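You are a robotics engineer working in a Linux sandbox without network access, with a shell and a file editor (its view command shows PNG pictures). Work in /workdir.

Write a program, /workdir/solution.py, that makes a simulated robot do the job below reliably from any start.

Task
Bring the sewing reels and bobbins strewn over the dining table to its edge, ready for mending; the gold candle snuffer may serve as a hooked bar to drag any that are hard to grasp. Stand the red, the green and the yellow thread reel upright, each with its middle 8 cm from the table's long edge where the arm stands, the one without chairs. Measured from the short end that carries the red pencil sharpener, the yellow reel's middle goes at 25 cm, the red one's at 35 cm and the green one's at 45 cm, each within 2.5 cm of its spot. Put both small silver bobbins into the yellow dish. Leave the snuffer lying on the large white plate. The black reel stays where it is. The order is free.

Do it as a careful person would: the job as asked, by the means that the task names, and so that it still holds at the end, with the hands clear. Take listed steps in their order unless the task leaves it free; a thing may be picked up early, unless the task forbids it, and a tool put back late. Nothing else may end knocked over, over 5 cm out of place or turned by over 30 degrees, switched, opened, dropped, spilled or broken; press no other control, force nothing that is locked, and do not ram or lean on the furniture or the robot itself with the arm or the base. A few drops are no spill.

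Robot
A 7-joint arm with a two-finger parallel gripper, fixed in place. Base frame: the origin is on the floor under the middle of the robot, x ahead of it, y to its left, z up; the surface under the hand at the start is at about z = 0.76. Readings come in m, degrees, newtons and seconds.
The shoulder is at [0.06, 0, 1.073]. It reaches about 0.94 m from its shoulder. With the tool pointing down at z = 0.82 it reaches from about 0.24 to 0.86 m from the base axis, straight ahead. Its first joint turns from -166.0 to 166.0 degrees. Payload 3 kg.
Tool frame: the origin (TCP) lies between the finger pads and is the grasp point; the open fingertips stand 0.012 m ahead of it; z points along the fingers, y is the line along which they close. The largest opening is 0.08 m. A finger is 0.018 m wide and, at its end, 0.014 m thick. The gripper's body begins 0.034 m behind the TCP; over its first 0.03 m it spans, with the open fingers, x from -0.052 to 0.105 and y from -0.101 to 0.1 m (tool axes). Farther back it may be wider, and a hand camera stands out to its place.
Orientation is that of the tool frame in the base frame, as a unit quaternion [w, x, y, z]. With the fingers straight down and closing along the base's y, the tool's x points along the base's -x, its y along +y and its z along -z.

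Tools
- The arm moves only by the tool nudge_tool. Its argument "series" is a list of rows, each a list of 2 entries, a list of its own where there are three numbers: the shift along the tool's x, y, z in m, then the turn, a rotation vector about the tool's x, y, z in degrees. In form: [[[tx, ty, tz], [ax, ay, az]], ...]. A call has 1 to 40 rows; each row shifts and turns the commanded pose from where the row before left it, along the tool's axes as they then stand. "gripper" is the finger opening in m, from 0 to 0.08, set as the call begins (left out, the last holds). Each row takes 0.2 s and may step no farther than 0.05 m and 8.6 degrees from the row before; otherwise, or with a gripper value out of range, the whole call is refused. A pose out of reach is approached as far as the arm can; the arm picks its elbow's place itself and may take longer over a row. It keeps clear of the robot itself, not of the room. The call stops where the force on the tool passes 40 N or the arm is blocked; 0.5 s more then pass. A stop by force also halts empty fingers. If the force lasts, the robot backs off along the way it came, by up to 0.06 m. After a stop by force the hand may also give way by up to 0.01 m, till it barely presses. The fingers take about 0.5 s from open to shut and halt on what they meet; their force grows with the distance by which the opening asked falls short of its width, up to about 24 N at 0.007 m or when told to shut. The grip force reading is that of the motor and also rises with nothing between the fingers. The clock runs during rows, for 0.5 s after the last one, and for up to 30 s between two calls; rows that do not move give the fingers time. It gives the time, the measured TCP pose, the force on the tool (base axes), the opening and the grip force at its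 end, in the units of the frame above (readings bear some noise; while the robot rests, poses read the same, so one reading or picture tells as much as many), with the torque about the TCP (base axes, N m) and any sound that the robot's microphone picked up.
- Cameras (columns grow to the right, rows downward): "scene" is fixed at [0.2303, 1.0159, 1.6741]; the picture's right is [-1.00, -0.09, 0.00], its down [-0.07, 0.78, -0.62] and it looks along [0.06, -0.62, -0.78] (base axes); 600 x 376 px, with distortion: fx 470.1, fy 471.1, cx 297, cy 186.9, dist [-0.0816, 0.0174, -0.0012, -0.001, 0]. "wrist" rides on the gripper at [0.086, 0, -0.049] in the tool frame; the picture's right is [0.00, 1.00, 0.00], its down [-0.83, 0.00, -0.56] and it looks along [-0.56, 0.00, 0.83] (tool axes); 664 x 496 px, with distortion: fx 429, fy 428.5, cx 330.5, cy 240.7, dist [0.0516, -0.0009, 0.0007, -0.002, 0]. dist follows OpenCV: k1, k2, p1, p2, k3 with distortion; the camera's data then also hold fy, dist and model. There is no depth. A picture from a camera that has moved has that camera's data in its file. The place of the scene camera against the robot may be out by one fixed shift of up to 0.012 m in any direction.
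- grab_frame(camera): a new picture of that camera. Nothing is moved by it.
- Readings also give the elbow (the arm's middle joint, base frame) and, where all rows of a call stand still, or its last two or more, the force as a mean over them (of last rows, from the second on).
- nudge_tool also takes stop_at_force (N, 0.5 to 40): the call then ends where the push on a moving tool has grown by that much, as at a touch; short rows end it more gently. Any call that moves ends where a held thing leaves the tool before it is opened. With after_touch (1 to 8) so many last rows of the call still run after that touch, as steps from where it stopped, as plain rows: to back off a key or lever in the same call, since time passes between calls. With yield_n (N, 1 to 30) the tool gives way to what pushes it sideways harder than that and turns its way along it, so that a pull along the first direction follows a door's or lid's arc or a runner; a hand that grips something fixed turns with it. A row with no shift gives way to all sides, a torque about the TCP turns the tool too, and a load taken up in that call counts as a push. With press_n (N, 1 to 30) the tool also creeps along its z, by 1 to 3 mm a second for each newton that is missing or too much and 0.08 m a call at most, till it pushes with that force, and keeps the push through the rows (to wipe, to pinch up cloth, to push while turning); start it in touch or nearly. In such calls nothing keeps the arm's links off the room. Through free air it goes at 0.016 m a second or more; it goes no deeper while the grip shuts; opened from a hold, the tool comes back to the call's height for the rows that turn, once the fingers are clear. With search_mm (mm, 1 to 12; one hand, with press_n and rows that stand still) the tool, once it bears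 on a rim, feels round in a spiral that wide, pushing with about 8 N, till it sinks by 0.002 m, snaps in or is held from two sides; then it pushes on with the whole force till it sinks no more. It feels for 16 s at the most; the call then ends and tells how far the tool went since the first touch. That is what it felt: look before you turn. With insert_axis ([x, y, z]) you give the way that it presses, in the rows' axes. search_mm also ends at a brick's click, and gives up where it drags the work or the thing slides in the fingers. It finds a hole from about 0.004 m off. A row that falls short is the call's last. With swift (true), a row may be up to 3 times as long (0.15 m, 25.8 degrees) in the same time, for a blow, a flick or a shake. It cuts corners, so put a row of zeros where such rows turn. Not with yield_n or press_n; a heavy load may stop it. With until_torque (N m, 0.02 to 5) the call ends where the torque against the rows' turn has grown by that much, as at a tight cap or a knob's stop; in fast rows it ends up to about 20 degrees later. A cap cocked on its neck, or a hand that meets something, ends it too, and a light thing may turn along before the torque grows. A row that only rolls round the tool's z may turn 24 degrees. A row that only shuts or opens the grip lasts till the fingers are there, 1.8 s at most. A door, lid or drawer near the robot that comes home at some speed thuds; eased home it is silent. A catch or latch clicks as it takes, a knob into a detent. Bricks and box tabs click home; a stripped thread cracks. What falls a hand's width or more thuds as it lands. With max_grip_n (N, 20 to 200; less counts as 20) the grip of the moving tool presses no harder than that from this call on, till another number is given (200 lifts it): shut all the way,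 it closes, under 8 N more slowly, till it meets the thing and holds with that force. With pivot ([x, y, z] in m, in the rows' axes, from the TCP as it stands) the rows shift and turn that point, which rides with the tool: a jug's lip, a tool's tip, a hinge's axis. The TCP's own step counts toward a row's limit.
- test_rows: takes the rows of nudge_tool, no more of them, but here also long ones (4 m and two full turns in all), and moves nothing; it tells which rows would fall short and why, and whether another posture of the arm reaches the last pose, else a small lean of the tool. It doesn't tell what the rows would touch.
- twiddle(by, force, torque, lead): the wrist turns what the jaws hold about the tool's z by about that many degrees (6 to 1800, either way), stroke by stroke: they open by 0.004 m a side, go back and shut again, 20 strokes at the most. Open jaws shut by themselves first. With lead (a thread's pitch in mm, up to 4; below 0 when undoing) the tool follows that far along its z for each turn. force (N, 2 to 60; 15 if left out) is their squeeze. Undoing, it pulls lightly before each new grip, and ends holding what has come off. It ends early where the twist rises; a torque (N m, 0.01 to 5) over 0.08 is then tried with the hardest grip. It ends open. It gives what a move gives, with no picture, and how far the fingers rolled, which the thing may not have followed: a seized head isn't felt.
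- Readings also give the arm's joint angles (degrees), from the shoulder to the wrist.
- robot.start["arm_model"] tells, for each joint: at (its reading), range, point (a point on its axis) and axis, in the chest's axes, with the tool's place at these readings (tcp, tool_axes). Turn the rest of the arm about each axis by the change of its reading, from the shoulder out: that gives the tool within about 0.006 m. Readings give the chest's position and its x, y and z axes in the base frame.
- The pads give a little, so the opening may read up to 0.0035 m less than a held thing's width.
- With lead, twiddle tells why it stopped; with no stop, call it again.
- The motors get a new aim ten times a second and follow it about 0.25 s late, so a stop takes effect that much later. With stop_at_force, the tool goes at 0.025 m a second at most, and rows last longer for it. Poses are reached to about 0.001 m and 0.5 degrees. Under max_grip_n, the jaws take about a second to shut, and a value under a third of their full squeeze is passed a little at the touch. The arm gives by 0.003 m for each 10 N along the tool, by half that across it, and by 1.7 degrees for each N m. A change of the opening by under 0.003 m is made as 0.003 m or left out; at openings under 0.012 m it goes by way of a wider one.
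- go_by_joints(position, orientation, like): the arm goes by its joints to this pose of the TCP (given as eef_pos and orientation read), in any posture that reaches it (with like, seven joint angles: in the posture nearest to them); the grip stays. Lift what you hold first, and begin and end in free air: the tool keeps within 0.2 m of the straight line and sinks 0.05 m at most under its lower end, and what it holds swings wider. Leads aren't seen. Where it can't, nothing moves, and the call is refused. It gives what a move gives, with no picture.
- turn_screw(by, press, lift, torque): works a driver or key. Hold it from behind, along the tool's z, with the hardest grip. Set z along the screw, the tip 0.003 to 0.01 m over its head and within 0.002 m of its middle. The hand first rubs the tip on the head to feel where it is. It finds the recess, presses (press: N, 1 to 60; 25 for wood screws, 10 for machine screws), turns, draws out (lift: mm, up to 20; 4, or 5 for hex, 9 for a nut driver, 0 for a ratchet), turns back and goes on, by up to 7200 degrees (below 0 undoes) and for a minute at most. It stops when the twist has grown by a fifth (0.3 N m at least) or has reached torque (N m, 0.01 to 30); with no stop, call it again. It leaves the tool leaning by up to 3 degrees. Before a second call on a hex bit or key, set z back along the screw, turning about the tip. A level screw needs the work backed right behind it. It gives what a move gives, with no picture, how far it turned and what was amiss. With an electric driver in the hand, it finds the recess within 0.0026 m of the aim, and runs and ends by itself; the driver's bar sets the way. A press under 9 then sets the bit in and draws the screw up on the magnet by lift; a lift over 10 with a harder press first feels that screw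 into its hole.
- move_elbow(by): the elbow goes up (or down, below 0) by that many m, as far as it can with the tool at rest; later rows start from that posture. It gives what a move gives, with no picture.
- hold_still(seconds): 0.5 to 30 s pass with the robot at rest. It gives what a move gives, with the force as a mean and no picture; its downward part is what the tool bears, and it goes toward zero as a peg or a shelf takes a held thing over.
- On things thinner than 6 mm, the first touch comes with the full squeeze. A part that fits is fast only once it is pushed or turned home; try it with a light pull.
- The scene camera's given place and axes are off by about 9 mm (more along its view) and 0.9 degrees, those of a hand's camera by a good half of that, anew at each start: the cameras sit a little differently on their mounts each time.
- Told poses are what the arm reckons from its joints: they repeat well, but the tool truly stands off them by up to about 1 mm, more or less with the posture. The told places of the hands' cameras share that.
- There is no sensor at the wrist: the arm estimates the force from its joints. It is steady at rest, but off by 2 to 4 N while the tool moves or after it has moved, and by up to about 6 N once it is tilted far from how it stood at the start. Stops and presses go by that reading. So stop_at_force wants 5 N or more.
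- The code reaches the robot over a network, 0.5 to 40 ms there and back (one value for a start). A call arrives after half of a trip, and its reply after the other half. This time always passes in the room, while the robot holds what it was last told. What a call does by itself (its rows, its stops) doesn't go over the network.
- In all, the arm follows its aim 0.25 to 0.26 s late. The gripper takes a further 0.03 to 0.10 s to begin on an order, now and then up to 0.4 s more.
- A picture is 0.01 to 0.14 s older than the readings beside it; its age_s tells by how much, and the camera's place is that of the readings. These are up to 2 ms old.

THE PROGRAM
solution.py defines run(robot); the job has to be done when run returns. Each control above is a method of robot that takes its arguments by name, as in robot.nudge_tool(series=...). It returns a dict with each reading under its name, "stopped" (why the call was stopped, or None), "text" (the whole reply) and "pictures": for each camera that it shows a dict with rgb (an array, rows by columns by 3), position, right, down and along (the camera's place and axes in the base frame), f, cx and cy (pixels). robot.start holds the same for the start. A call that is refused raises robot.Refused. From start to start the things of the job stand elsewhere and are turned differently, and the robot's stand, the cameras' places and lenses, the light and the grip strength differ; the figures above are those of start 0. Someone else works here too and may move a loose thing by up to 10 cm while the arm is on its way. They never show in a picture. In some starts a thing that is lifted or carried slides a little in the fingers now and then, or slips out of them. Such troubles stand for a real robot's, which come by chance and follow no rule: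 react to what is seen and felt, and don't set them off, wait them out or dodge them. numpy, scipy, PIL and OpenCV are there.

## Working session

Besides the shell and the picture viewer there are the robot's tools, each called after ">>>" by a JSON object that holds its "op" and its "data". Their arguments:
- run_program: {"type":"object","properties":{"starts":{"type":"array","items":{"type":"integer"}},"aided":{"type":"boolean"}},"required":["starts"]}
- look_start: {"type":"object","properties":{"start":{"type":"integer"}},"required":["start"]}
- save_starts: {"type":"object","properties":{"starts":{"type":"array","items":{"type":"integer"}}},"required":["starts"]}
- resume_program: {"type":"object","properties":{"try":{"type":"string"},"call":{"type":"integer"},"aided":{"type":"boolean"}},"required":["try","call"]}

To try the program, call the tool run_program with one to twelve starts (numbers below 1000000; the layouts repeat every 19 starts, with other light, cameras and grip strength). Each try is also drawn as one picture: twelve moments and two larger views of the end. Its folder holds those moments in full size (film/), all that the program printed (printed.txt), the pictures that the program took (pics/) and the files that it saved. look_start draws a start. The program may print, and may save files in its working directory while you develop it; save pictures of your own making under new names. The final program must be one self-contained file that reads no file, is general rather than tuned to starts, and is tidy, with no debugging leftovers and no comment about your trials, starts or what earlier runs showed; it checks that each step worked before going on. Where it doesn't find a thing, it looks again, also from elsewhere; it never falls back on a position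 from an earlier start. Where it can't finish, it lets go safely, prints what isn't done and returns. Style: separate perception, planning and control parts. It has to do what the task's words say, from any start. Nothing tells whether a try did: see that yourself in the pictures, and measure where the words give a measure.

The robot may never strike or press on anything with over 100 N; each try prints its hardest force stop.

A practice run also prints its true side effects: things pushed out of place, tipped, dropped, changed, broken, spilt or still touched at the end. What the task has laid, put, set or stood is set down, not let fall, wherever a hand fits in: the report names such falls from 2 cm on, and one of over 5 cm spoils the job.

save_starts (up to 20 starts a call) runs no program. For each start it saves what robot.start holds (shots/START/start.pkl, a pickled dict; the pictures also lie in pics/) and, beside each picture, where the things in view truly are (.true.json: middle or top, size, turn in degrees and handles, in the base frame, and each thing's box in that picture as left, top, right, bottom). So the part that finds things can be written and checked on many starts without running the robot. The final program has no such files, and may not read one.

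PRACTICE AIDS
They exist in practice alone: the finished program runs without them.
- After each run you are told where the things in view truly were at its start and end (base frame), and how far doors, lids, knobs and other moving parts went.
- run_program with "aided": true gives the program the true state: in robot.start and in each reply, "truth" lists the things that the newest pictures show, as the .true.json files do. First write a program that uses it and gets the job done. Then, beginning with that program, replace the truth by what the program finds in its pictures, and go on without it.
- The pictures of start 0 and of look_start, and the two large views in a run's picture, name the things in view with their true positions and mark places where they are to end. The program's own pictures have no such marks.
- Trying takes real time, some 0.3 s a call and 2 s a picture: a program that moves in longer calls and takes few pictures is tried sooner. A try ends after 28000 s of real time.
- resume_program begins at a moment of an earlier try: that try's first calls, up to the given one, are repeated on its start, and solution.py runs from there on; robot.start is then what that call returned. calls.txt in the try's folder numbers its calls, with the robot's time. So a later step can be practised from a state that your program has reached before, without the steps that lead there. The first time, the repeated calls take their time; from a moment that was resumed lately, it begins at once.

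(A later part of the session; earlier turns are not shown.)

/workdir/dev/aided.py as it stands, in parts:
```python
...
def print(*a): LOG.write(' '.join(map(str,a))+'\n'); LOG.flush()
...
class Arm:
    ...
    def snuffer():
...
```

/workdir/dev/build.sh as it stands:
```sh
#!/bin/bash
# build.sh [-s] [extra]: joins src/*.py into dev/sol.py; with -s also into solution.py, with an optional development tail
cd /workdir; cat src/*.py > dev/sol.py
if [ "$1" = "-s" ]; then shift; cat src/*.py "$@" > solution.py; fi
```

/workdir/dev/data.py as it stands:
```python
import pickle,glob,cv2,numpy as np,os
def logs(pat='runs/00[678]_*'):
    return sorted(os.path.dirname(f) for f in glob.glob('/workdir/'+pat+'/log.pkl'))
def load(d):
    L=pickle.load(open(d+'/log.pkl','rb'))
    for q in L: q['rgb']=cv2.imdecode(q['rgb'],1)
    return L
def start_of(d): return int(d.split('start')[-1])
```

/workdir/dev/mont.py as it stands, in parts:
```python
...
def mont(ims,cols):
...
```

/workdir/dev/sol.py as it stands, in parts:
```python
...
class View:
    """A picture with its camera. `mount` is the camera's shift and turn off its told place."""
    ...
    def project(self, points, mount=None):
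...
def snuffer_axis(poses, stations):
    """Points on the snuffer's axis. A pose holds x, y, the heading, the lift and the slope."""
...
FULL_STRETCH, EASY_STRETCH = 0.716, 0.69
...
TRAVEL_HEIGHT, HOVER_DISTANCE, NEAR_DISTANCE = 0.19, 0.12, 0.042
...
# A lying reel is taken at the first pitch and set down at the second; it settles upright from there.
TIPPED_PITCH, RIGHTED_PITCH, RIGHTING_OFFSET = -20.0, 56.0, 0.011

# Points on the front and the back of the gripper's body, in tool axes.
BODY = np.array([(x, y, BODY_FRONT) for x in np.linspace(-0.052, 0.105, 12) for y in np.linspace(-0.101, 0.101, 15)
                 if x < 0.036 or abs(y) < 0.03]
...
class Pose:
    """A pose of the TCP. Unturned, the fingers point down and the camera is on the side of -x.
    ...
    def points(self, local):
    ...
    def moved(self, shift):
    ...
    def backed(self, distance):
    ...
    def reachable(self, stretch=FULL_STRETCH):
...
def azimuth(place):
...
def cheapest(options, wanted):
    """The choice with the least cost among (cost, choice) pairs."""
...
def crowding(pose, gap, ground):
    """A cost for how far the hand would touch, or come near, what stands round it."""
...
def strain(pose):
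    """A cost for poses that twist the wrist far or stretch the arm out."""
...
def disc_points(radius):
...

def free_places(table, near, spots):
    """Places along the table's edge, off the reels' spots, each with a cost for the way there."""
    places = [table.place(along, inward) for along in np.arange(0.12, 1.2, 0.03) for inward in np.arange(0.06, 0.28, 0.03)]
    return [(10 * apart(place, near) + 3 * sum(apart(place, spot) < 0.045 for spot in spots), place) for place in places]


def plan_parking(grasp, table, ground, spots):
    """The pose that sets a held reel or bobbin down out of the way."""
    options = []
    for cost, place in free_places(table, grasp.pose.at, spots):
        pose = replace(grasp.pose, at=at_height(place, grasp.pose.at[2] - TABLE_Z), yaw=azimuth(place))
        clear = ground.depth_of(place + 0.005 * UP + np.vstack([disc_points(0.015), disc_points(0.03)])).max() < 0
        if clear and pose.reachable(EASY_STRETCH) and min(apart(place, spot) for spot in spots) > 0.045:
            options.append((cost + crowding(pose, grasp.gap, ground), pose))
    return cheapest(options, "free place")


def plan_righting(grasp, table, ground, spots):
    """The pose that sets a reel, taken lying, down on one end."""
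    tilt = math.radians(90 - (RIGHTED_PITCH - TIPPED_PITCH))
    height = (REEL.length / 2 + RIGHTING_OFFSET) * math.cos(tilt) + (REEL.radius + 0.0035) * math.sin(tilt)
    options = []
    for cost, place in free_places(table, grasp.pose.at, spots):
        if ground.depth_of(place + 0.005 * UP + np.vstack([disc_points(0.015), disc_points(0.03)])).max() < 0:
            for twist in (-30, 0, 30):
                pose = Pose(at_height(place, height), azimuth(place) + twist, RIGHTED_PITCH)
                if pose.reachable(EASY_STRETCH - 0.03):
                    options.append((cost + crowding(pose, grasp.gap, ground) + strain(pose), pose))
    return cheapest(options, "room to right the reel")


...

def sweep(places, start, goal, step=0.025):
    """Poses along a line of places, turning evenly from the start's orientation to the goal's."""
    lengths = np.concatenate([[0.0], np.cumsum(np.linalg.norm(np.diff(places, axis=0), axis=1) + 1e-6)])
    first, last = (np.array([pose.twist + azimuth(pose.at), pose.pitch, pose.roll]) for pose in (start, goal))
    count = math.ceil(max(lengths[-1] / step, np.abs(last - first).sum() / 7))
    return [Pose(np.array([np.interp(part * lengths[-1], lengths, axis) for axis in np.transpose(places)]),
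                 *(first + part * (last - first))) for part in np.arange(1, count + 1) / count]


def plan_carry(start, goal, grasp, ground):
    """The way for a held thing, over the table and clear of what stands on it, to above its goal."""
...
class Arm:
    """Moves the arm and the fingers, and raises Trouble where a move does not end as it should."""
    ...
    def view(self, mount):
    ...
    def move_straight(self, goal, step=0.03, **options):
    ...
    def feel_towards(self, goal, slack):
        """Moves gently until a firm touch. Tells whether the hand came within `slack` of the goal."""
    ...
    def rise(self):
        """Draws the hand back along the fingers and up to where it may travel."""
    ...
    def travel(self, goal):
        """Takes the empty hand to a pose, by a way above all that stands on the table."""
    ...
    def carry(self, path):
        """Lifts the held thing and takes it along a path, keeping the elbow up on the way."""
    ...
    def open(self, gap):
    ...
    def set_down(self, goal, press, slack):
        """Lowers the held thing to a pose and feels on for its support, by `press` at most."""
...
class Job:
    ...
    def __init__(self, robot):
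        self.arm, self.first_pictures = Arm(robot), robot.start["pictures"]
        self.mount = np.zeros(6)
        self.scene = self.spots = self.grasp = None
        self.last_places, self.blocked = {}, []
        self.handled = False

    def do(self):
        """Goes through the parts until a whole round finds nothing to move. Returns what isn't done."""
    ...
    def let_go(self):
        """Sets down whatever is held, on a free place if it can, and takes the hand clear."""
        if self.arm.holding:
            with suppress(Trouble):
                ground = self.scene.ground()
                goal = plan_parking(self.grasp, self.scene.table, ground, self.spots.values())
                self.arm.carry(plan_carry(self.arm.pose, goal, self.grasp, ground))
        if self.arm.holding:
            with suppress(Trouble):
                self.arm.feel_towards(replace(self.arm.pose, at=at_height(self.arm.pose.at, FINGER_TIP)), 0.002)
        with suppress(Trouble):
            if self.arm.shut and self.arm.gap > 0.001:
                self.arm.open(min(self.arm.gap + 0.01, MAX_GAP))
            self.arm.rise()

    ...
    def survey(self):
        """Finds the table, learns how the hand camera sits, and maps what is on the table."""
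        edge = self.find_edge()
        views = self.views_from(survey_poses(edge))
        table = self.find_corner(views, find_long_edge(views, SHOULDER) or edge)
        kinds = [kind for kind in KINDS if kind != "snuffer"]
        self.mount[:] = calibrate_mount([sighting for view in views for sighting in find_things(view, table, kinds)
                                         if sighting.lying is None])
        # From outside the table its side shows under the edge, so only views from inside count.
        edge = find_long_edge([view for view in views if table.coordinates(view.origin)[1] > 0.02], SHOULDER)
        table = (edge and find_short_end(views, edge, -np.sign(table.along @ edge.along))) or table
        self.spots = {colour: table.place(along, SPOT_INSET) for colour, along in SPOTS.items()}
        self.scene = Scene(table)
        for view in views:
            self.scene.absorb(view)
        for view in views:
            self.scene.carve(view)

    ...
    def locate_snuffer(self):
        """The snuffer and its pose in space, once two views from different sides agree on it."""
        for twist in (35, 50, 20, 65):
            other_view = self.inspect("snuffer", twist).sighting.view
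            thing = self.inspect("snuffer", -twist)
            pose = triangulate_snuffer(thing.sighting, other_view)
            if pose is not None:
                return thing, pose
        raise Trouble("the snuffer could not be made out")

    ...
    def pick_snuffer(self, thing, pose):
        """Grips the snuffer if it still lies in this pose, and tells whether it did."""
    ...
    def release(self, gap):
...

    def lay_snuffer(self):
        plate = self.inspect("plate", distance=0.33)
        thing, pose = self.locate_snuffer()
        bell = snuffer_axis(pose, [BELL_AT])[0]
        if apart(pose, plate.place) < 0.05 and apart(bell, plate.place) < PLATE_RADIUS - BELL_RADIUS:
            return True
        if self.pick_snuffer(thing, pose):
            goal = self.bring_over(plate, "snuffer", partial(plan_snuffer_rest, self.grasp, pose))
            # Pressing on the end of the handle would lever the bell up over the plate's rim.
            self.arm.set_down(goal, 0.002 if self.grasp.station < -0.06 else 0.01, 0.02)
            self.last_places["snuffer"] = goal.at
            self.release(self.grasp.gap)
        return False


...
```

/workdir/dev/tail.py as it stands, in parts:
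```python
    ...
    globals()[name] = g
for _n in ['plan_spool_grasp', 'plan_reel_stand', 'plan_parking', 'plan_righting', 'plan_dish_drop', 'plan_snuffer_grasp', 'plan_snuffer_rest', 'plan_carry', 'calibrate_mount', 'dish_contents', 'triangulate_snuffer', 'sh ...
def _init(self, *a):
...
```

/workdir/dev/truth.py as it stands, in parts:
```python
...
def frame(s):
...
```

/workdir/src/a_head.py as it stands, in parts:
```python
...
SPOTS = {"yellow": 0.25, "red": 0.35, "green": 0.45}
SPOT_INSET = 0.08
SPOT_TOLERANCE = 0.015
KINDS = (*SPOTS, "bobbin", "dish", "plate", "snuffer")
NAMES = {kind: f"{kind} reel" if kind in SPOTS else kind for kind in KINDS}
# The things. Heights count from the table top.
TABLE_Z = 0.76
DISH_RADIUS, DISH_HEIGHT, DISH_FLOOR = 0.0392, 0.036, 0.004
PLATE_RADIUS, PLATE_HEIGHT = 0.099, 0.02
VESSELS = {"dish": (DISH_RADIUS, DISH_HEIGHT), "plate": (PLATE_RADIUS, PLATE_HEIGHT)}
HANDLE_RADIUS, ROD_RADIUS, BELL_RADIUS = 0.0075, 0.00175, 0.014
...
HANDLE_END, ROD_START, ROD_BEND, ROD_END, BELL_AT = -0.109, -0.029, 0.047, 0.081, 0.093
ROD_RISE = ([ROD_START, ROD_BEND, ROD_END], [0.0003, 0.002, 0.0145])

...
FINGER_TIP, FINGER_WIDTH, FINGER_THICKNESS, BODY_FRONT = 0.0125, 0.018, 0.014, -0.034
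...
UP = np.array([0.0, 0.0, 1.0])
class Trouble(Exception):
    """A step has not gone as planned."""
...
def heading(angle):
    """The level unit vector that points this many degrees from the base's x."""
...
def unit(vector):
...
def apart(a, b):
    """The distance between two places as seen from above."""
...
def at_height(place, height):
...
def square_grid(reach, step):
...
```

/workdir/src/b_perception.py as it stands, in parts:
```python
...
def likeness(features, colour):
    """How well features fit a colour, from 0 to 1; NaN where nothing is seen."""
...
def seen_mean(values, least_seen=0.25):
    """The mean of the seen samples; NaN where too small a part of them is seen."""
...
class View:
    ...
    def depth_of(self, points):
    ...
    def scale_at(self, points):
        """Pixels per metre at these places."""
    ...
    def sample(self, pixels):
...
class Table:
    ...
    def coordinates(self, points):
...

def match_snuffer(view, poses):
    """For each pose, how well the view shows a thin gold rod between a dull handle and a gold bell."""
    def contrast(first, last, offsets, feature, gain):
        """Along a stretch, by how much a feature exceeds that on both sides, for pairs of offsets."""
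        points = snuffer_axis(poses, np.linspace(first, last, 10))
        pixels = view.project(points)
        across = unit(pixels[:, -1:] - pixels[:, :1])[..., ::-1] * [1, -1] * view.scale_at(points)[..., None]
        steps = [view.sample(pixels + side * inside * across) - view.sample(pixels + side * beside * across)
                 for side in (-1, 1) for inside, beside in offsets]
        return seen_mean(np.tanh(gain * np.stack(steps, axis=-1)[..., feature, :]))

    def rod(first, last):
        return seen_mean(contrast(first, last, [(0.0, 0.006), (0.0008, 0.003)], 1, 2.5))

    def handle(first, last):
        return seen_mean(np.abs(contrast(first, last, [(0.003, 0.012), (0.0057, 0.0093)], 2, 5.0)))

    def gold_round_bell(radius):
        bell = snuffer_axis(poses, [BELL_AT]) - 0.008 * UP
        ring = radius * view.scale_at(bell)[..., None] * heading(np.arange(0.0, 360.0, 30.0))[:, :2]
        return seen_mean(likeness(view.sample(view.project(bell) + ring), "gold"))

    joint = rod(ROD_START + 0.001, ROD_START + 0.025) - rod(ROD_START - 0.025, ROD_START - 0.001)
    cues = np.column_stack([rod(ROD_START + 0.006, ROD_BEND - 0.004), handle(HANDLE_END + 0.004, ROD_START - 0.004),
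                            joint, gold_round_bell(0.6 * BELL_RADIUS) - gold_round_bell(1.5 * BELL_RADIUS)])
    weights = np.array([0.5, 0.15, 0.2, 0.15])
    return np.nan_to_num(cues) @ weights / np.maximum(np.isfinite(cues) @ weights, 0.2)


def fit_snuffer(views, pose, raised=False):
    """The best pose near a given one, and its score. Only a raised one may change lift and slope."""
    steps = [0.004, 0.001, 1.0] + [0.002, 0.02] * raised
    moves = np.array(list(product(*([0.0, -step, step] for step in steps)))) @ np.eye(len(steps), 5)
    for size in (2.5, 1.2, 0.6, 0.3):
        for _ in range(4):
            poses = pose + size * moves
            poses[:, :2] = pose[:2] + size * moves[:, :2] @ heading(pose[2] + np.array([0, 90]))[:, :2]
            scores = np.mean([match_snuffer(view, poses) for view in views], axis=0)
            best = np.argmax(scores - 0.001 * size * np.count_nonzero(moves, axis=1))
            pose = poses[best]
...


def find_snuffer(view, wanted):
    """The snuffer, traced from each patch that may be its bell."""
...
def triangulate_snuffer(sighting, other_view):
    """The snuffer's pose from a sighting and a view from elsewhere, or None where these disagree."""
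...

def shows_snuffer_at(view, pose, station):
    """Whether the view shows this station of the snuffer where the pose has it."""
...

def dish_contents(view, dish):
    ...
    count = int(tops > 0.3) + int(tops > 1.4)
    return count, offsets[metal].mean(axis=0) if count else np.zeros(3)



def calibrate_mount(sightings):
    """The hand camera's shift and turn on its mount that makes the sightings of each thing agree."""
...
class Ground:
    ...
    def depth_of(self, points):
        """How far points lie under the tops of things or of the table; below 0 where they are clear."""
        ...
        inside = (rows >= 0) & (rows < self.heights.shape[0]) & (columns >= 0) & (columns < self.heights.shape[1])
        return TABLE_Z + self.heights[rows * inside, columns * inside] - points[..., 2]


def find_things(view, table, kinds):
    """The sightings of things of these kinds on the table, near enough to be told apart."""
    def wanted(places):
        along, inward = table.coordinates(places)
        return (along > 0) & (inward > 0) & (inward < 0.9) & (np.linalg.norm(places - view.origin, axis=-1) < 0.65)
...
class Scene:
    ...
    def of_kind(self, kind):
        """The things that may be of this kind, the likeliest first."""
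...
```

View /workdir/runs/010_start23/film.png

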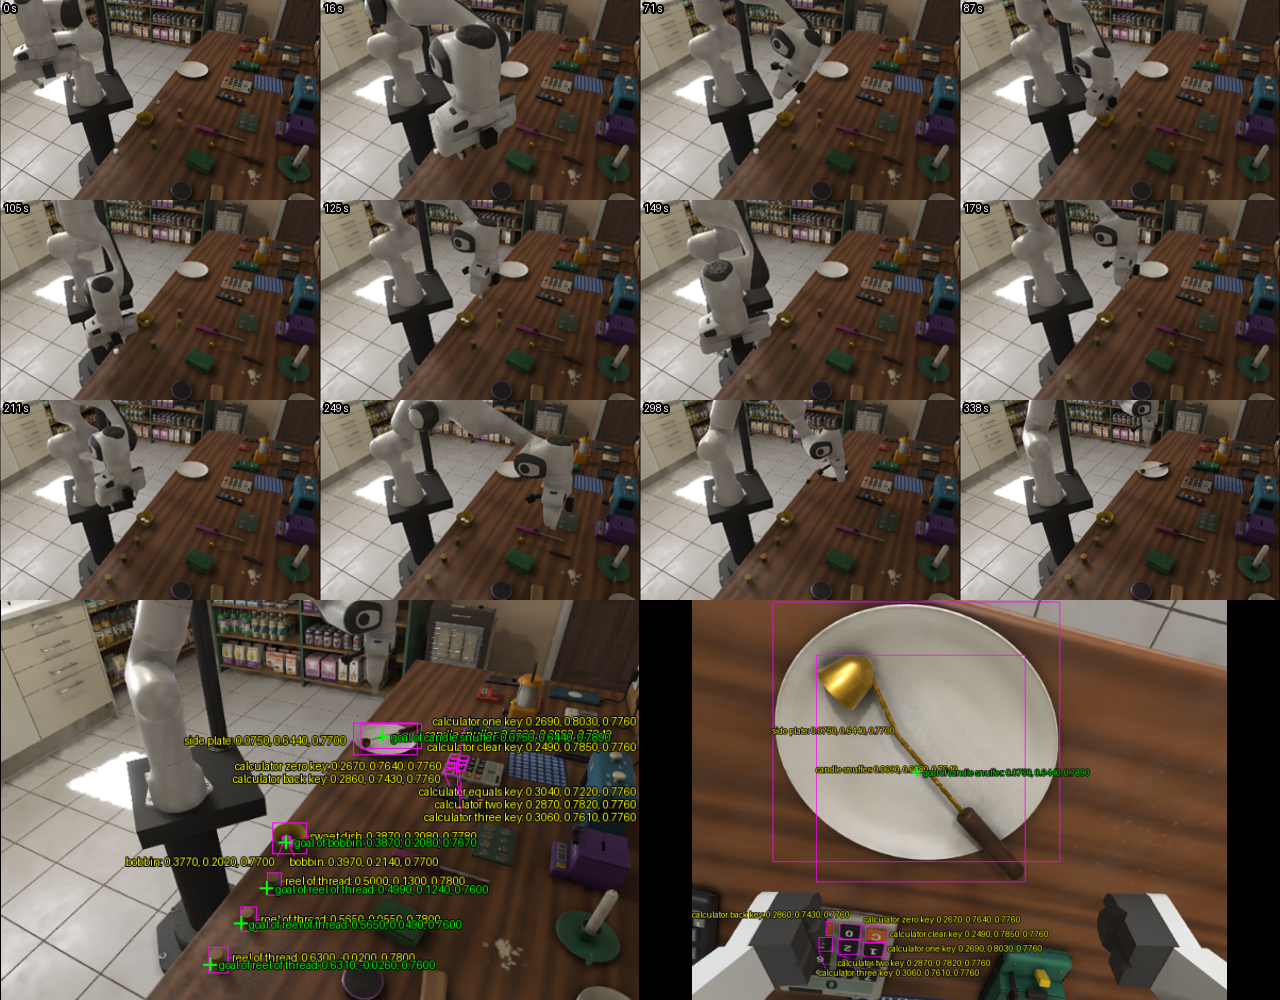

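```bash
cd /workdir && python3 - <<'EOF'
import sys; sys.path.insert(0,'/workdir/dev')
from data import *; from sol import *; from mont import mont
from truth import frame
c,u,v=frame(23); print([c+a*u+.08*v for a in (.25,.35,.45)])
c,u,v=frame(19); print([c+a*u+.08*v for a in (.25,.35,.45)])
d='/workdir/runs/010_start23'; L=load(d); S=pickle.load(open(d+'/state.pkl','rb'))
ims=[]
for i,pose in ((46,[0.673,0.442,218.5,0,0]),(51,[0.546,0.478,223.4,0,0]),(52,[0.546,0.478,223.4,0,0]),(53,[0.546,0.478,223.4,0,0])):
    q=L[i]; V=View(q,S['mount'],q['gap']); im=q['rgb'].copy()
    P=V.project(snuffer_axis(pose,[HANDLE_END,ROD_START,0,ROD_BEND,ROD_END,BELL_AT]))
    c=P[2].astype(int); x0,y0=np.clip(c[0]-170,0,664-340),np.clip(c[1]-150,0,496-300)
    im=cv2.resize(im[y0:y0+300,x0:x0+340],None,fx=2,fy=2)
    for p in P: cv2.circle(im,tuple(((p-[x0,y0])*2).astype(int).tolist()),2,(0,255,0),-1)
    ims.append(im)
cv2.imwrite('/tmp/a.png',mont(ims,2)[...,::-1])
EOF
grep -n "reel_stand\|spool_grasp\|inspect" runs/010_start21/dbg.txt | cut -c1-200 | sed -n 8,24p; grep -n "" runs/010_start23/calls.txt | sed -n 160,180p | cut -c1-160
```

```text
[array([ 0.62473229, -0.03137995]), array([0.55912639, 0.04409101]), array([0.49352049, 0.11956196])]
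[array([0.65374615, 0.15669638]), array([0.57494507, 0.21826252]), array([0.496144  , 0.27982867])]
41: 130.1 pic 24 inspect green[0.579 0.046]/2.5(0.84) red[0.505 0.036]/2.5(0.87) yellow[ 0.476 -0.032]/2.5(0.88) snuffer[ 0.79  -0.046]@91/0.5(0.46)
42: 130.1    plan_spool_grasp Grasp(Pose([ 0.476 -0.032  0.788] yaw-4 tw0 p0 r0 st0.338) gap0.052 s0.000) 0.0s
47: 140.8    plan_reel_stand Pose([ 0.555 -0.275  0.788] yaw-29 tw0 p0 r0 st0.485) 0.1s
50: 153.5 pic 27 inspect yellow[ 0.556 -0.275]/1.9(0.88)
51: 155.7 pic 28 inspect dish[0.632 0.141]/2.5(0.99) green[0.58  0.046]/2.5(0.87) red[0.505 0.036]/2.5(0.83)
52: 155.7    plan_spool_grasp Grasp(Pose([0.58  0.046 0.788] yaw5 tw0 p0 r0 st0.440) gap0.052 s0.000) 0.0s
57: 167.1    plan_reel_stand Pose([ 0.536 -0.076  0.788] yaw-9 tw0 p0 r0 st0.401) 0.1s
60: 178.4 pic 31 inspect red[0.506 0.036]/2.5(0.85) yellow[ 0.555 -0.274]/2.5(0.84) green[ 0.533 -0.087]/1.9(0.89)
61: 181.0 pic 32 inspect dish[0.632 0.14 ]/2.5(0.99) red[0.505 0.036]/2.5(0.87) green[ 0.533 -0.087]/2.5(0.82)
62: 181.0    plan_spool_grasp Grasp(Pose([0.505 0.036 0.788] yaw5 tw0 p0 r0 st0.367) gap0.052 s0.000) 0.0s
67: 191.7    plan_reel_stand Pose([ 0.546 -0.176  0.788] yaw-20 tw0 p0 r0 st0.435) 0.1s
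70: 204.6 pic 35 inspect yellow[ 0.556 -0.274]/2.5(0.85) green[ 0.533 -0.087]/2.5(0.88) red[ 0.545 -0.175]/1.9(0.88)
71: 207.4 pic 36 inspect yellow[ 0.556 -0.274]/2.5(0.87) red[ 0.546 -0.175]/2.5(0.89)
72: 210.1 pic 37 inspect yellow[ 0.556 -0.274]/2.5(0.87) green[ 0.533 -0.087]/2.5(0.89) red[ 0.546 -0.175]/2.5(0.88)
73: 212.0 pic 38 inspect yellow[ 0.555 -0.275]/2.5(0.85) green[ 0.533 -0.087]/2.5(0.88) red[ 0.545 -0.175]/2.5(0.83)
74: 215.5 pic 39 inspect plate[0.542 0.458]/2.5(1.00)
75: 220.2 pic 40 inspect snuffer[0.896 0.07 ]@197/2.5(0.86)
160:160 249.4 s go_by_joints
161:161 250.3 s nudge_tool
162:162 251.8 s nudge_tool
163:163 251.8 s grab_frame
164:164 254.6 s nudge_tool
165:165 254.6 s grab_frame
166:166 257.6 s nudge_tool
167:167 258.9 s nudge_tool
168:168 260.4 s nudge_tool
169:169 262.3 s nudge_tool
170:170 263.4 s nudge_tool
171:171 265.0 s nudge_tool
172:172 266.1 s go_by_joints
173:173 266.1 s grab_frame
174:174 271.8 s go_by_joints
175:175 271.8 s grab_frame
176:176 275.2 s go_by_joints
177:177 275.2 s grab_frame
178:178 280.1 s go_by_joints
179:179 280.1 s grab_frame
180:180 284.0 s go_by_joints
```

View /tmp/a.png

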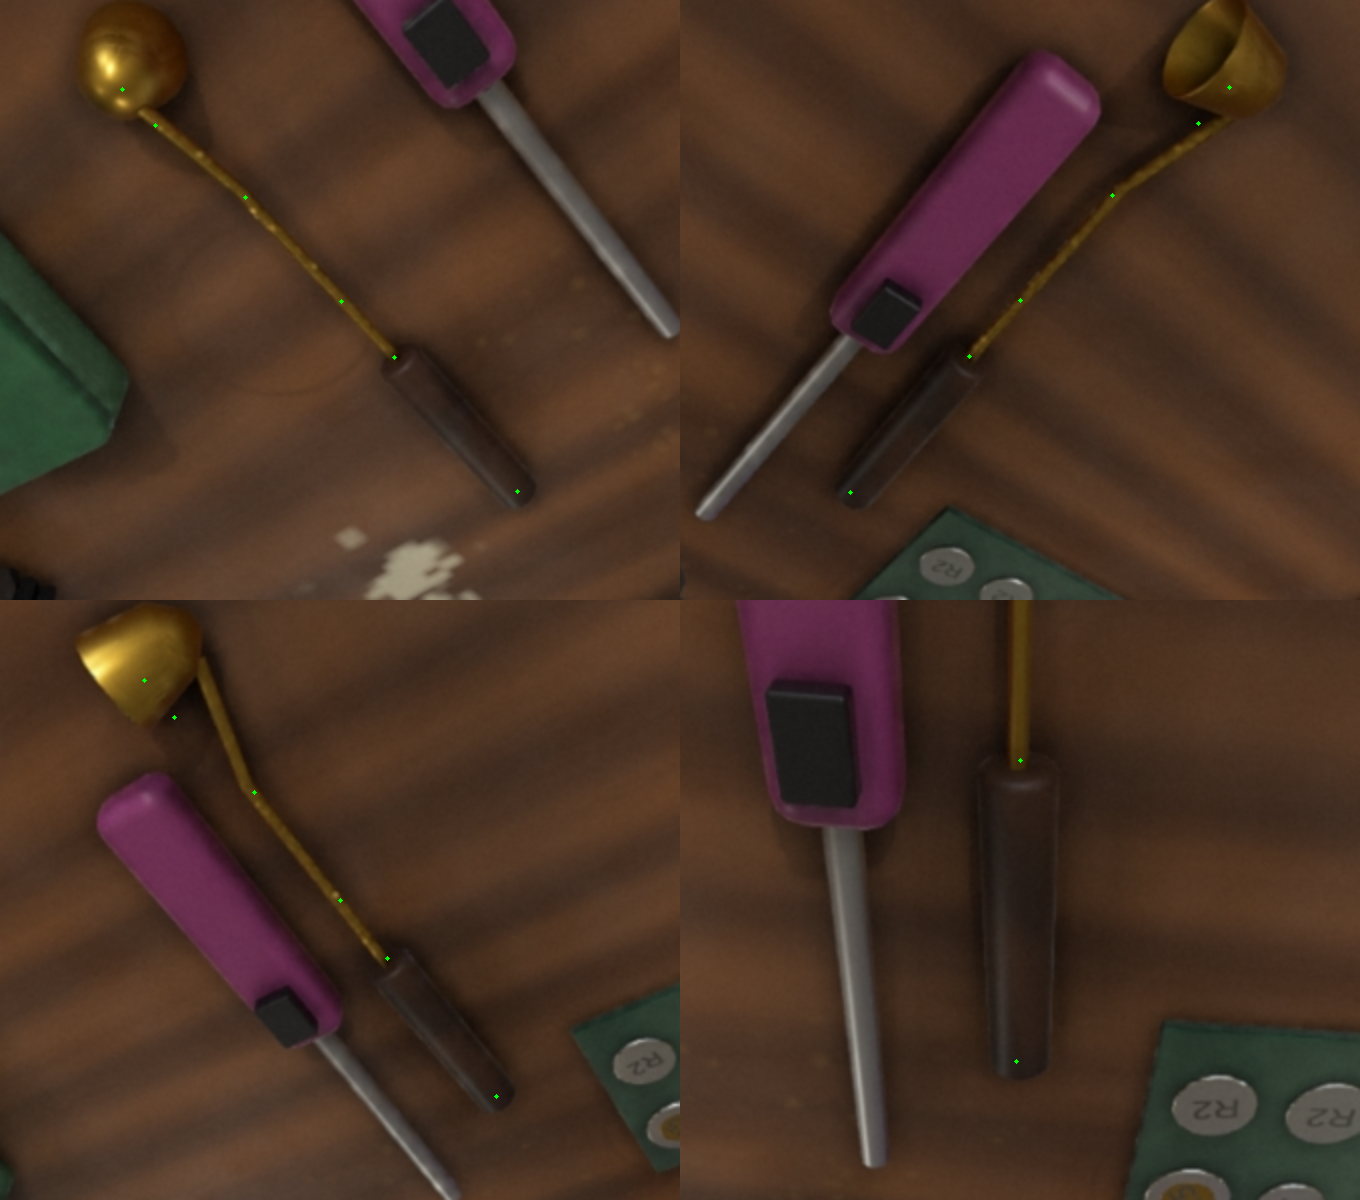

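```bash
cd /workdir && python3 - <<'EOF'
p='src/b_perception.py'; s=open(p).read()
a=s.index('def match_snuffer'); b=s.index('def fit_snuffer')
s=s[:a]+'''def line_contrast(view, lines, offsets, feature, gain):
    """Along lines of points, by how much a feature exceeds that on both sides, for pairs of offsets."""
    pixels = view.project(lines)
    across = unit(pixels[:, -1:] - pixels[:, :1])[..., ::-1] * [1, -1] * view.scale_at(lines)[..., None]
    steps = [view.sample(pixels + side * inside * across) - view.sample(pixels + side * beside * across)
             for side in (-1, 1) for inside, beside in offsets]
    return seen_mean(np.tanh(gain * np.stack(steps, axis=-1)[..., feature, :]))


def match_rod(view, lines):
    return seen_mean(line_contrast(view, lines, [(0.0, 0.006), (0.0008, 0.003)], 1, 2.5))


def match_handle(view, lines):
    return seen_mean(np.abs(line_contrast(view, lines, [(0.003, 0.012), (0.0057, 0.0093)], 2, 5.0)))


def match_snuffer(view, poses):
    """For each pose, how well the view shows a thin gold rod between a dull handle and a gold bell."""
    def stretch(first, last):
        return snuffer_axis(poses, np.linspace(first, last, 10))

    def gold_round_bell(radius):
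        bell = snuffer_axis(poses, [BELL_AT]) - 0.008 * UP
        ring = radius * view.scale_at(bell)[..., None] * heading(np.arange(0.0, 360.0, 30.0))[:, :2]
        return seen_mean(likeness(view.sample(view.project(bell) + ring), "gold"))

    after, before = (match_rod(view, stretch(ROD_START + side * 0.001, ROD_START + side * 0.025)) for side in (1, -1))
    cues = np.column_stack([match_rod(view, stretch(ROD_START + 0.006, ROD_BEND - 0.004)),
                            match_handle(view, stretch(HANDLE_END + 0.004, ROD_START - 0.004)),
                            after - before, gold_round_bell(0.6 * BELL_RADIUS) - gold_round_bell(1.5 * BELL_RADIUS)])
    weights = np.array([0.5, 0.15, 0.2, 0.15])
    return np.nan_to_num(cues) @ weights / np.maximum(np.isfinite(cues) @ weights, 0.2)


'''+s[b:]
a=s.index('def shows_snuffer_at')
s=s[:a]+'''def snuffer_side(views, pose):
    """The side to which the snuffer's bent neck has fallen over: 1 for left, -1 for right, 0 if it is upright."""
    bend, end = snuffer_axis(pose, [ROD_BEND, ROD_END])
    left, slack = heading(pose[2] + 90), square_grid(0.002, 0.001)
    scores = {}
    for side in (0, 1, -1):
        starts = bend + (0.002 * side + slack[:, :1]) * left
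        ends = end + (0.0145 * side + slack[:, 1:]) * left - 0.01 * abs(side) * UP
        necks = starts[:, None] + np.linspace(0.3, 0.85, 10)[:, None] * (ends - starts)[:, None]
        scores[side] = np.mean([np.nan_to_num(match_rod(view, necks)) for view in views], axis=0).max()
    SC.append(scores)
    return max(scores, key=lambda side: scores[side] - 0.2 * abs(side))


'''+s[a:]
s=s.replace('else np.zeros(3)\n\n\n\n','else np.zeros(3)\n\n\n')
open(p,'w').write(s)
EOF
dev/build.sh; cat > dev/t_side.py <<'EOF'
import sys; sys.path.insert(0,'/workdir/dev')
from data import *; import sol; from sol import *
import re
np.set_printoptions(suppress=True,precision=3,linewidth=200)
sol.SC=[]
for d in logs(sys.argv[1]):
    L=load(d); S=pickle.load(open(d+'/state.pkl','rb')); last=None; o=[]
    for l in open(d+'/dbg.txt'):
        m=re.search(r' pic (\d+)',l)
        if m: last=int(m.group(1))
        if 'triangulate' in l:
            V=[View(q,S['mount'],q['gap']) for q in L[last-1:last+1]]
            s=sorted(find_snuffer(V[1],lambda p:True),key=lambda s:-s.score)
            p=triangulate_snuffer(s[0],V[0]) if s else None
            if p is None: o.append('none'); continue
            side=snuffer_side(V,p); o.append('%d:%d(%s)'%(last,side,' '.join('%.1f'%x for x in sol.SC[-1].values())))
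    print(start_of(d),*o)
EOF
python3 dev/t_side.py 'runs/010*'; sed -n 52,61p runs/010_start21/dbg.txt | cut -c1-200
```

```text
20 44:0(0.9 -0.0 -0.1) 50:0(0.9 -0.0 -0.1) 57:0(0.9 -0.0 -0.0)
21 41:0(0.9 -0.1 -0.1) 47:0(0.9 -0.0 -0.0) 54:0(0.8 -0.1 -0.0)
22 44:0(0.6 -0.1 -0.1) 50:0(0.6 -0.0 -0.1) 57:0(0.6 -0.0 -0.1)
23 41:0(0.9 -0.1 -0.1) 46:0(0.9 -0.1 -0.0) 52:0(0.4 0.0 0.3) 58:0(0.3 0.0 0.5) 65:0(0.3 -0.0 0.5)
24 41:0(0.5 -0.0 -0.1) 47:0(0.6 -0.0 -0.0) 54:0(0.6 -0.1 -0.1)
25 44:0(0.8 -0.0 -0.1) 50:0(0.9 -0.0 -0.1) 57:0(0.9 -0.0 -0.1)
26 41:0(0.8 -0.1 -0.0) 47:0(0.8 -0.1 -0.0) 54:0(0.8 -0.1 -0.0)
27 41:0(0.9 -0.0 -0.1) 47:0(0.8 -0.0 -0.1) 54:0(0.8 -0.0 -0.0)
 155.7    plan_spool_grasp Grasp(Pose([0.58  0.046 0.788] yaw5 tw0 p0 r0 st0.440) gap0.052 s0.000) 0.0s
 160.6 pic 29 hover dish[0.632 0.14 ]/2.5(0.99) green[0.58  0.046]/2.5(0.85)
 162.8 pic 30 take green[0.58  0.047]/2.5(0.82)
 165.8       nudge_tool  z0.7878 goal0.7880 gap 0.0518 j3 0.2
 167.1       nudge_tool  z0.7878 goal0.7880 gap 0.023 j3 0.2
 167.1    plan_reel_stand Pose([ 0.536 -0.076  0.788] yaw-9 tw0 p0 r0 st0.401) 0.1s
 167.1    plan_carry path7 z0.816 mid[ 0.558 -0.015  0.816] 0.0s
 172.4       nudge_tool touch z0.7902 goal0.7800 gap 0.023 j3 -4.0
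 178.4 pic 31 inspect red[0.506 0.036]/2.5(0.85) yellow[ 0.555 -0.274]/2.5(0.84) green[ 0.533 -0.087]/1.9(0.89)
 181.0 pic 32 inspect dish[0.632 0.14 ]/2.5(0.99) red[0.505 0.036]/2.5(0.87) green[ 0.533 -0.087]/2.5(0.82)
```

```bash
cd /workdir && cat > /tmp/t.py <<'EOF'
import sys; sys.path.insert(0,'/workdir/dev')
from data import *; import sol; from sol import *
np.set_printoptions(suppress=True,precision=4,linewidth=200)
d='/workdir/runs/010_start23'; L=load(d); S=pickle.load(open(d+'/state.pkl','rb'))
for last in (46,52,58,65):
    V=[View(q,S['mount'],q['gap']) for q in L[last-1:last+1]]
    s=sorted(find_snuffer(V[1],lambda p:True),key=lambda s:-s.score); pose=triangulate_snuffer(s[0],V[0])
    bend,end=snuffer_axis(pose,[ROD_BEND,ROD_END]); left=heading(pose[2]+90)
    G=np.array(list(product(np.arange(-4,5,1),np.arange(-2,9,2),np.arange(-22,23,1),np.arange(-16,8,2))))*.001
    st=bend+G[:,:1]*left+G[:,1:2]*UP; en=end+G[:,2:3]*left+G[:,3:]*UP
    N=st[:,None]+np.linspace(.1,.9,10)[:,None]*(en-st)[:,None]
    sc=np.mean([np.nan_to_num(match_rod(v,N)) for v in V],axis=0); k=np.argsort(-sc)[:3]
    print(last,pose,sc[k],G[k].tolist())
EOF
python3 /tmp/t.py
```

```text
46 [  0.6728   0.4422 218.5      0.       0.    ] [0.9279 0.9277 0.9276] [[0.0, 0.0, 0.001, -0.004], [0.0, -0.002, 0.0, -0.002], [0.0, 0.0, 0.0, -0.004]]
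52 [  0.5463   0.4781 223.4      0.       0.    ] [0.9314 0.9297 0.9295] [[0.001, 0.0, -0.009000000000000001, -0.012], [0.001, 0.002, -0.009000000000000001, -0.012], [0.001, 0.002, -0.009000000000000001, -0.014]]
58 [  0.0735   0.6677 -89.3444   0.016   -0.074 ] [0.9087 0.8988 0.8902] [[0.0, 0.0, -0.01, -0.012], [0.0, 0.002, -0.01, -0.014], [0.0, 0.002, -0.01, -0.012]]
65 [  0.0736   0.6682 -89.3274   0.016   -0.074 ] [0.9153 0.907  0.8983] [[0.0, 0.0, -0.01, -0.012], [0.0, 0.002, -0.01, -0.014], [0.0, 0.002, -0.01, -0.012]]
```

```bash
cd /workdir && python3 - <<'EOF'
def sub(p,a,b):
    s=open(p).read(); assert s.count(a)==1,(p,a,s.count(a)); open(p,'w').write(s.replace(a,b))
def between(p,a,b,new):
    s=open(p).read(); i=s.index(a); j=s.index(b,i); open(p,'w').write(s[:i]+new+s[j:])
A,B,C,D,E=['src/'+n+'.py' for n in 'a_head b_perception c_planning d_control e_job'.split()]
sub(A,'[0.0003, 0.002, 0.0145]','[0.0003, 0.002, 0.012]')
sub(B,'[BELL_AT]) - 0.008 * UP','[BELL_AT]) - 0.0055 * UP')
sub(B,'''        starts = bend + (0.002 * side + slack[:, :1]) * left
        ends = end + (0.0145 * side + slack[:, 1:]) * left - 0.01 * abs(side) * UP
''','''        starts = bend + slack[:, :1] * left
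        ends = end + (0.01 * side + slack[:, 1:]) * left - 0.0095 * abs(side) * UP
''')
sub(A,'SPOT_TOLERANCE = 0.015\n','SPOT_TOLERANCE = 0.015\n')
sub(A,'TABLE_Z = 0.76\n','TABLE_Z = 0.76\n# The table\'s edges are rounded, so in pictures they seem to lie this far inside it.\nEDGE_ROUNDING = 0.004\n')
sub(E,'{colour: table.place(along, SPOT_INSET) for colour, along in SPOTS.items()}','''{colour: table.place(along - EDGE_ROUNDING, SPOT_INSET - EDGE_ROUNDING)
                      for colour, along in SPOTS.items()}''')
between(C,'def free_places','def plan_righting','''def free_places(table, near, spots):
    """Places along the table's edge, off the reels' spots, each with a cost for the way there."""
    places = [table.place(along, inward) for along in np.arange(0.12, 1.2, 0.03) for inward in np.arange(0.06, 0.28, 0.03)]
    return [(10 * apart(place, near) + 3 * sum(apart(place, spot) < 0.045 for spot in spots), place) for place in places]


def plan_parking(grasp, ground, spots):
    """The pose that sets a held thing down as it was taken, with room round it and off the reels' spots."""
    height = grasp.pose.at[2] - grasp.pose.points(grasp.underside)[:, 2].min()
    options = []
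    for (cost, place), twist in product(free_places(ground.table, grasp.pose.at, spots), range(-60, 121, 30)):
        pose = replace(grasp.pose, at=at_height(place, height), yaw=azimuth(place) + twist)
        footprint = pose.points(grasp.underside)
        if (pose.reachable(EASY_STRETCH - 0.03) and ground.is_bare(footprint)
                and min(np.linalg.norm(footprint - spot, axis=1).min() for spot in spots) > 0.025):
            cramped = sum(not ground.is_bare(footprint[:, None] + disc_points(room)) for room in (0.012, 0.03))
            options.append((cost + 5 * cramped + strain(pose) + crowding(pose, grasp.gap, ground), pose))
    return cheapest(options, "free place")


''')
sub(C,'def plan_righting(grasp, table, ground, spots):','def plan_righting(grasp, ground, spots):')
sub(C,'''    for cost, place in free_places(table, grasp.pose.at, spots):
        if ground.depth_of(place + 0.005 * UP + np.vstack([disc_points(0.015), disc_points(0.03)])).max() < 0:
''','''    for cost, place in free_places(ground.table, grasp.pose.at, spots):
        if ground.is_bare(place + np.vstack([disc_points(0.015), disc_points(0.03)])):
''')
sub(B,'''        return TABLE_Z + self.heights[rows * inside, columns * inside] - points[..., 2]
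''','''        return TABLE_Z + self.heights[rows * inside, columns * inside] - points[..., 2]

    def is_bare(self, points):
        """Whether all these points are well inside the table's edges, over places where nothing stands."""
        heights = self.depth_of(points) + points[..., 2] - TABLE_Z
        return np.min(self.table.coordinates(points)) > 0.02 and heights.max() < 0.008
''')
sub(C,'def sweep(','''def plan_snuffer_roll(snuffer, side, ground):
    """The two ends of a stroke of the shut fingertips that rolls the snuffer upright; None without room for it."""
    stroke = -side * heading(snuffer[2] + 90)
    lane = snuffer_axis(snuffer, np.arange(HANDLE_END, BELL_AT + 0.02, 0.008))
    if snuffer[3] > 0.008 or not ground.is_bare(lane[:, None] + np.linspace(0.0, 0.03, 6)[:, None] * stroke):
        return None
    touch = at_height(snuffer_axis(snuffer, [-0.085])[0] - 0.005 * stroke, 2 * HANDLE_RADIUS + FINGER_TIP)
    poses = [Pose(touch, snuffer[2] + flip) for flip in (0, 180)]
    pose = min((pose for pose in poses if pose.reachable(EASY_STRETCH)), key=strain, default=None)
    return pose and (pose, pose.moved(ROLLING_STROKE * stroke))


def sweep(''')
sub(C,'RIGHTING_OFFSET = -20.0, 56.0, 0.011\n','RIGHTING_OFFSET = -20.0, 56.0, 0.011\n# A stroke of this length over the snuffer\'s handle rolls it by nearly a quarter of a turn.\nROLLING_STROKE = 0.022\n')
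s=open(D).read()
s+='''
    def stroke(self, start, end):
        """Lays the shut fingertips on a thing at one pose and draws them, lightly pressed, to the other."""
        self.travel(start.backed(HOVER_DISTANCE))
        self.open(0.0)
        self.move_straight(start.backed(0.02))
        if not self.feel_towards(start.backed(-0.004), 0.012):
            raise Trouble("something is in the way of the fingertips")
        self.move_straight(self.pose.moved(end.at - start.at), 0.0015, press_n=6)
        self.rise()
'''
open(D,'w').write(s)
sub(E,'plan_parking(self.grasp, self.scene.table, ground, self.spots.values())','plan_parking(self.grasp, ground, self.spots.values())')
sub(E,'(self.grasp, self.scene.table, ground, self.spots.values())','(self.grasp, ground, self.spots.values())')
sub(E,'''        """The snuffer and its pose in space, once two views from different sides agree on it."""''','''        """The snuffer, its pose and the side it has fallen over to, once two views agree on them."""''')
sub(E,'                return thing, pose\n','                return thing, pose, snuffer_side([other_view, thing.sighting.view], pose)\n')
sub(E,'''        thing, pose = self.locate_snuffer()
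''','''        thing, pose, side = self.locate_snuffer()
        if side and self.rightings < self.ATTEMPTS:
            self.right_snuffer(thing, pose, side)
            return False
''')
sub(E,'''    def lay_snuffer(self):''','''    def right_snuffer(self, thing, pose, side):
        """Rolls the snuffer upright where it lies, or else moves it to where there is room for that."""
        self.rightings, self.handled = self.rightings + 1, True
        if stroke := plan_snuffer_roll(pose, side, self.scene.ground(*self.scene.of_kind("snuffer"))):
            self.arm.stroke(*stroke)
        elif self.pick_snuffer(thing, pose):
            ground = self.scene.ground()
            goal = plan_parking(self.grasp, ground, self.spots.values())
            self.arm.carry(plan_carry(self.arm.pose, goal, self.grasp, ground))
            self.arm.set_down(goal, 0.004, 0.016)
            self.last_places["snuffer"] = goal.at
            self.release(self.grasp.gap)

    def lay_snuffer(self):''')
sub(E,'        self.handled = False\n\n    def do','        self.handled, self.rightings = False, 0\n\n    def do')
sub('dev/tail.py',"'shows_snuffer_at']","'shows_snuffer_at', 'snuffer_side', 'plan_snuffer_roll']")
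EOF
dev/build.sh; python3 dev/t_side.py 'runs/010*'; sed -i '/SC.append(scores)/d' src/b_perception.py; dev/build.sh -s dev/tail.py
```

```text
20 44:0(0.9 0.1 0.4) 50:0(0.9 0.2 0.3) 57:0(0.9 0.2 0.2)
21 41:0(0.9 0.3 0.2) 47:0(0.9 0.2 0.2) 54:0(0.9 0.3 0.1)
22 44:0(0.6 0.2 0.1) 50:0(0.6 0.0 0.1) 57:0(0.6 0.1 0.1)
23 41:0(0.9 0.2 0.3) 46:0(0.9 0.3 0.0) 52:-1(0.4 -0.0 0.9) 58:-1(0.2 -0.0 0.9) 65:-1(0.2 -0.0 0.9)
24 41:0(0.5 0.1 0.2) 47:0(0.6 0.1 0.2) 54:0(0.6 0.0 0.1)
25 44:0(0.9 0.0 0.4) 50:0(0.9 0.1 0.3) 57:0(0.9 0.1 0.3)
26 41:0(0.9 0.3 -0.0) 47:0(0.8 0.3 0.0) 54:0(0.8 0.3 0.1)
27 41:0(0.9 0.1 0.4) 47:0(0.7 0.2 0.3) 54:0(0.8 0.3 0.2)
```

>>> {"op": "resume_program", "data": {"try": "runs/010_start23", "call": 171}}

```text
start 23: the program crashed; ended at 265 s after 0 calls; force stops 0; side effects: snuffer tipped; snuffer was dropped, not set down; picture: runs/011_start23/film.png
truly, at the start (base frame, m): reel of thread middle [0.478, 0.338, 0.78], turned 125.0 degrees; front of the dining table top [0.207, 0.533, 0.76], turned -49.0 degrees; reel of thread middle [0.415, 0.375, 0.78], turned 146.0 degrees; reel of thread middle [0.545, 0.188, 0.78], turned 26.0 degrees; bobbin middle [0.278, 0.322, 0.766], turned 42.0 degrees; sweet dish middle [0.388, 0.207, 0.778], turned -111.0 degrees; bobbin middle [0.503, 0.038, 0.766], turned -56.0 degrees; candle snuffer middle [0.714, 0.47, 0.774], turned -141.0 degrees; side plate middle [0.075, 0.643, 0.77], turned -29.0 degrees
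truly, at the end (base frame, m): reel of thread middle [0.63, -0.02, 0.78], turned 84.0 degrees; front of the dining table top [0.207, 0.533, 0.76], turned -49.0 degrees; reel of thread middle [0.565, 0.055, 0.78], turned 107.0 degrees; reel of thread middle [0.5, 0.13, 0.78], turned 22.0 degrees; bobbin middle [0.397, 0.214, 0.77], turned 16.0 degrees; sweet dish middle [0.387, 0.208, 0.778], turned -112.0 degrees; bobbin middle [0.377, 0.202, 0.77], turned -29.0 degrees; candle snuffer middle [0.542, 0.48, 0.77], turned -136.0 degrees; side plate middle [0.075, 0.643, 0.77], turned -29.0 degrees; long lighter button middle [0.586, 0.466, 0.783], slid to -0.0 (shut 0.0, open 0.005); long lighter middle [0.599, 0.477, 0.77], turned 41.0 degrees; two rand coin middle [0.599, 0.602, 0.765], turned -39.0 degrees; two rand coin middle [0.579, 0.625, 0.765], turned -45.0 degrees; five rand coin middle [0.559, 0.648, 0.765], turned -122.0 degrees; five rand coin middle [0.629, 0.628, 0.765], turned -108.0 degrees; coin mat middle [0.583, 0.65, 0.762], turned -49.0 degrees
truly, parts that move: calculator equals key slides from 0 (shut) to 2 (open) mm: -0 at the start, -0 to -0 on the way, -0 at the end; calculator back key slides from 0 (shut) to 2 (open) mm: -0 at the start, -0 to -0 on the way, -0 at the end; calculator clear key slides from 0 (shut) to 2 (open) mm: -0 at the start, -0 to -0 on the way, -0 at the end; calculator zero key slides from 0 (shut) to 2 (open) mm: -0 at the start, -0 to -0 on the way, -0 at the end; calculator one key slides from 0 (shut) to 2 (open) mm: -0 at the start, -0 to -0 on the way, -0 at the end; calculator two key slides from 0 (shut) to 2 (open) mm: -0 at the start, -0 to -0 on the way, -0 at the end; calculator three key slides from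 0 (shut) to 2 (open) mm: -0 at the start, -0 to -0 on the way, -0 at the end; tv remote channel down key slides from 0 (shut) to 2 (open) mm: -0 at the start, -0 to -0 on the way, -0 at the end
Traceback (most recent call last):
  File "solution.py", line 1596, in run
    try: _run(robot)
         ~~~~^^^^^^^
  File "solution.py", line 1541, in run
    undone = job.do()
  File "solution.py", line 1267, in do
    self.survey()
    ~~~~~~~~~~~^^
  File "solution.py", line 1313, in survey
    edge = self.find_edge()
  File "solution.py", line 1345, in find_edge
    views = [View(self.first_pictures["scene"]), View(self.first_pictures["wrist"], gap=self.arm.gap)]
                  ~~~~~~~~~~~~~~~~~~~^^^^^^^^^
KeyError: 'scene'
```

```bash
cd /workdir && cat > dev/ed.py <<'EOF'
def sub(p,a,b):
    s=open(p).read(); assert s.count(a)==1,(p,a,s.count(a)); open(p,'w').write(s.replace(a,b))
def between(p,a,b,new):
    s=open(p).read(); i=s.index(a); j=s.index(b,i); open(p,'w').write(s[:i]+new+s[j:])
A,B,C,D,E=['/workdir/src/'+n+'.py' for n in 'a_head b_perception c_planning d_control e_job'.split()]
EOF
python3 - <<'EOF'
import sys; sys.path.insert(0,'/workdir/dev')
from ed import *
sub(E,'''[View(self.first_pictures["scene"]), View(self.first_pictures["wrist"], gap=self.arm.gap)]''','''[View(picture, gap=self.arm.gap if camera == "wrist" else None)
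                 for camera, picture in self.first_pictures.items()]''')
EOF
dev/build.sh -s dev/tail.py
```

```text
(no output)
```

>>> {"op": "resume_program", "data": {"try": "runs/010_start23", "call": 171}}

```text
start 23: the program ran to its end; ended at 1256 s after 561 calls; force stops 0; side effects: none; picture: runs/012_start23/film.png
truly, at the start (base frame, m): reel of thread middle [0.478, 0.338, 0.78], turned 125.0 degrees; front of the dining table top [0.207, 0.533, 0.76], turned -49.0 degrees; reel of thread middle [0.415, 0.375, 0.78], turned 146.0 degrees; reel of thread middle [0.545, 0.188, 0.78], turned 26.0 degrees; bobbin middle [0.278, 0.322, 0.766], turned 42.0 degrees; sweet dish middle [0.388, 0.207, 0.778], turned -111.0 degrees; bobbin middle [0.503, 0.038, 0.766], turned -56.0 degrees; candle snuffer middle [0.714, 0.47, 0.774], turned -141.0 degrees; side plate middle [0.075, 0.643, 0.77], turned -29.0 degrees
truly, at the end (base frame, m): reel of thread middle [0.63, -0.02, 0.78], turned 84.0 degrees; front of the dining table top [0.207, 0.533, 0.76], turned -49.0 degrees; reel of thread middle [0.565, 0.055, 0.78], turned 107.0 degrees; reel of thread middle [0.5, 0.13, 0.78], turned 22.0 degrees; bobbin middle [0.397, 0.214, 0.77], turned 16.0 degrees; sweet dish middle [0.387, 0.208, 0.778], turned -112.0 degrees; bobbin middle [0.377, 0.202, 0.77], turned -29.0 degrees; candle snuffer middle [0.075, 0.667, 0.791], turned -90.0 degrees; side plate middle [0.075, 0.643, 0.77], turned -29.0 degrees; calculator clear key middle [0.249, 0.785, 0.776], slid to -0.0 (shut 0.0, open 0.002); calculator zero key middle [0.267, 0.764, 0.776], slid to -0.0 (shut 0.0, open 0.002); calculator back key middle [0.286, 0.743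, 0.776], slid to -0.0 (shut 0.0, open 0.002); calculator equals key middle [0.304, 0.722, 0.776], slid to -0.0 (shut 0.0, open 0.002); calculator one key middle [0.269, 0.803, 0.776], slid to -0.0 (shut 0.0, open 0.002); calculator two key middle [0.287, 0.782, 0.776], slid to -0.0 (shut 0.0, open 0.002); calculator three key middle [0.306, 0.761, 0.776], slid to -0.0 (shut 0.0, open 0.002)
truly, parts that move: long lighter button slides from 0 (shut) to 5 (open) mm: -0 at the start, -0 to -0 on the way, -0 at the end; tv remote three key slides from 0 (shut) to 2 (open) mm: -0 at the start, -0 to -0 on the way, -0 at the end; tv remote two key slides from 0 (shut) to 2 (open) mm: -0 at the start, -0 to -0 on the way, -0 at the end; tv remote one key slides from 0 (shut) to 2 (open) mm: -0 at the start, -0 to -0 on the way, -0 at the end; calculator equals key slides from 0 (shut) to 2 (open) mm: -0 at the start, -0 to -0 on the way, -0 at the end; tv remote channel down key slides from 0 (shut) to 2 (open) mm: -0 at the start, -0 to -0 on the way, -0 at the end; calculator back key slides from 0 (shut) to 2 (open) mm: -0 at the start, -0 to -0 on the way, -0 at the end; calculator zero key slides from 0 (shut) to 2 (open) mm: -0 at the start, -0 to -0 on the way, -0 at the end
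Done: the reels stand on their spots, the bobbins are in the dish, the snuffer is on the plate.
```

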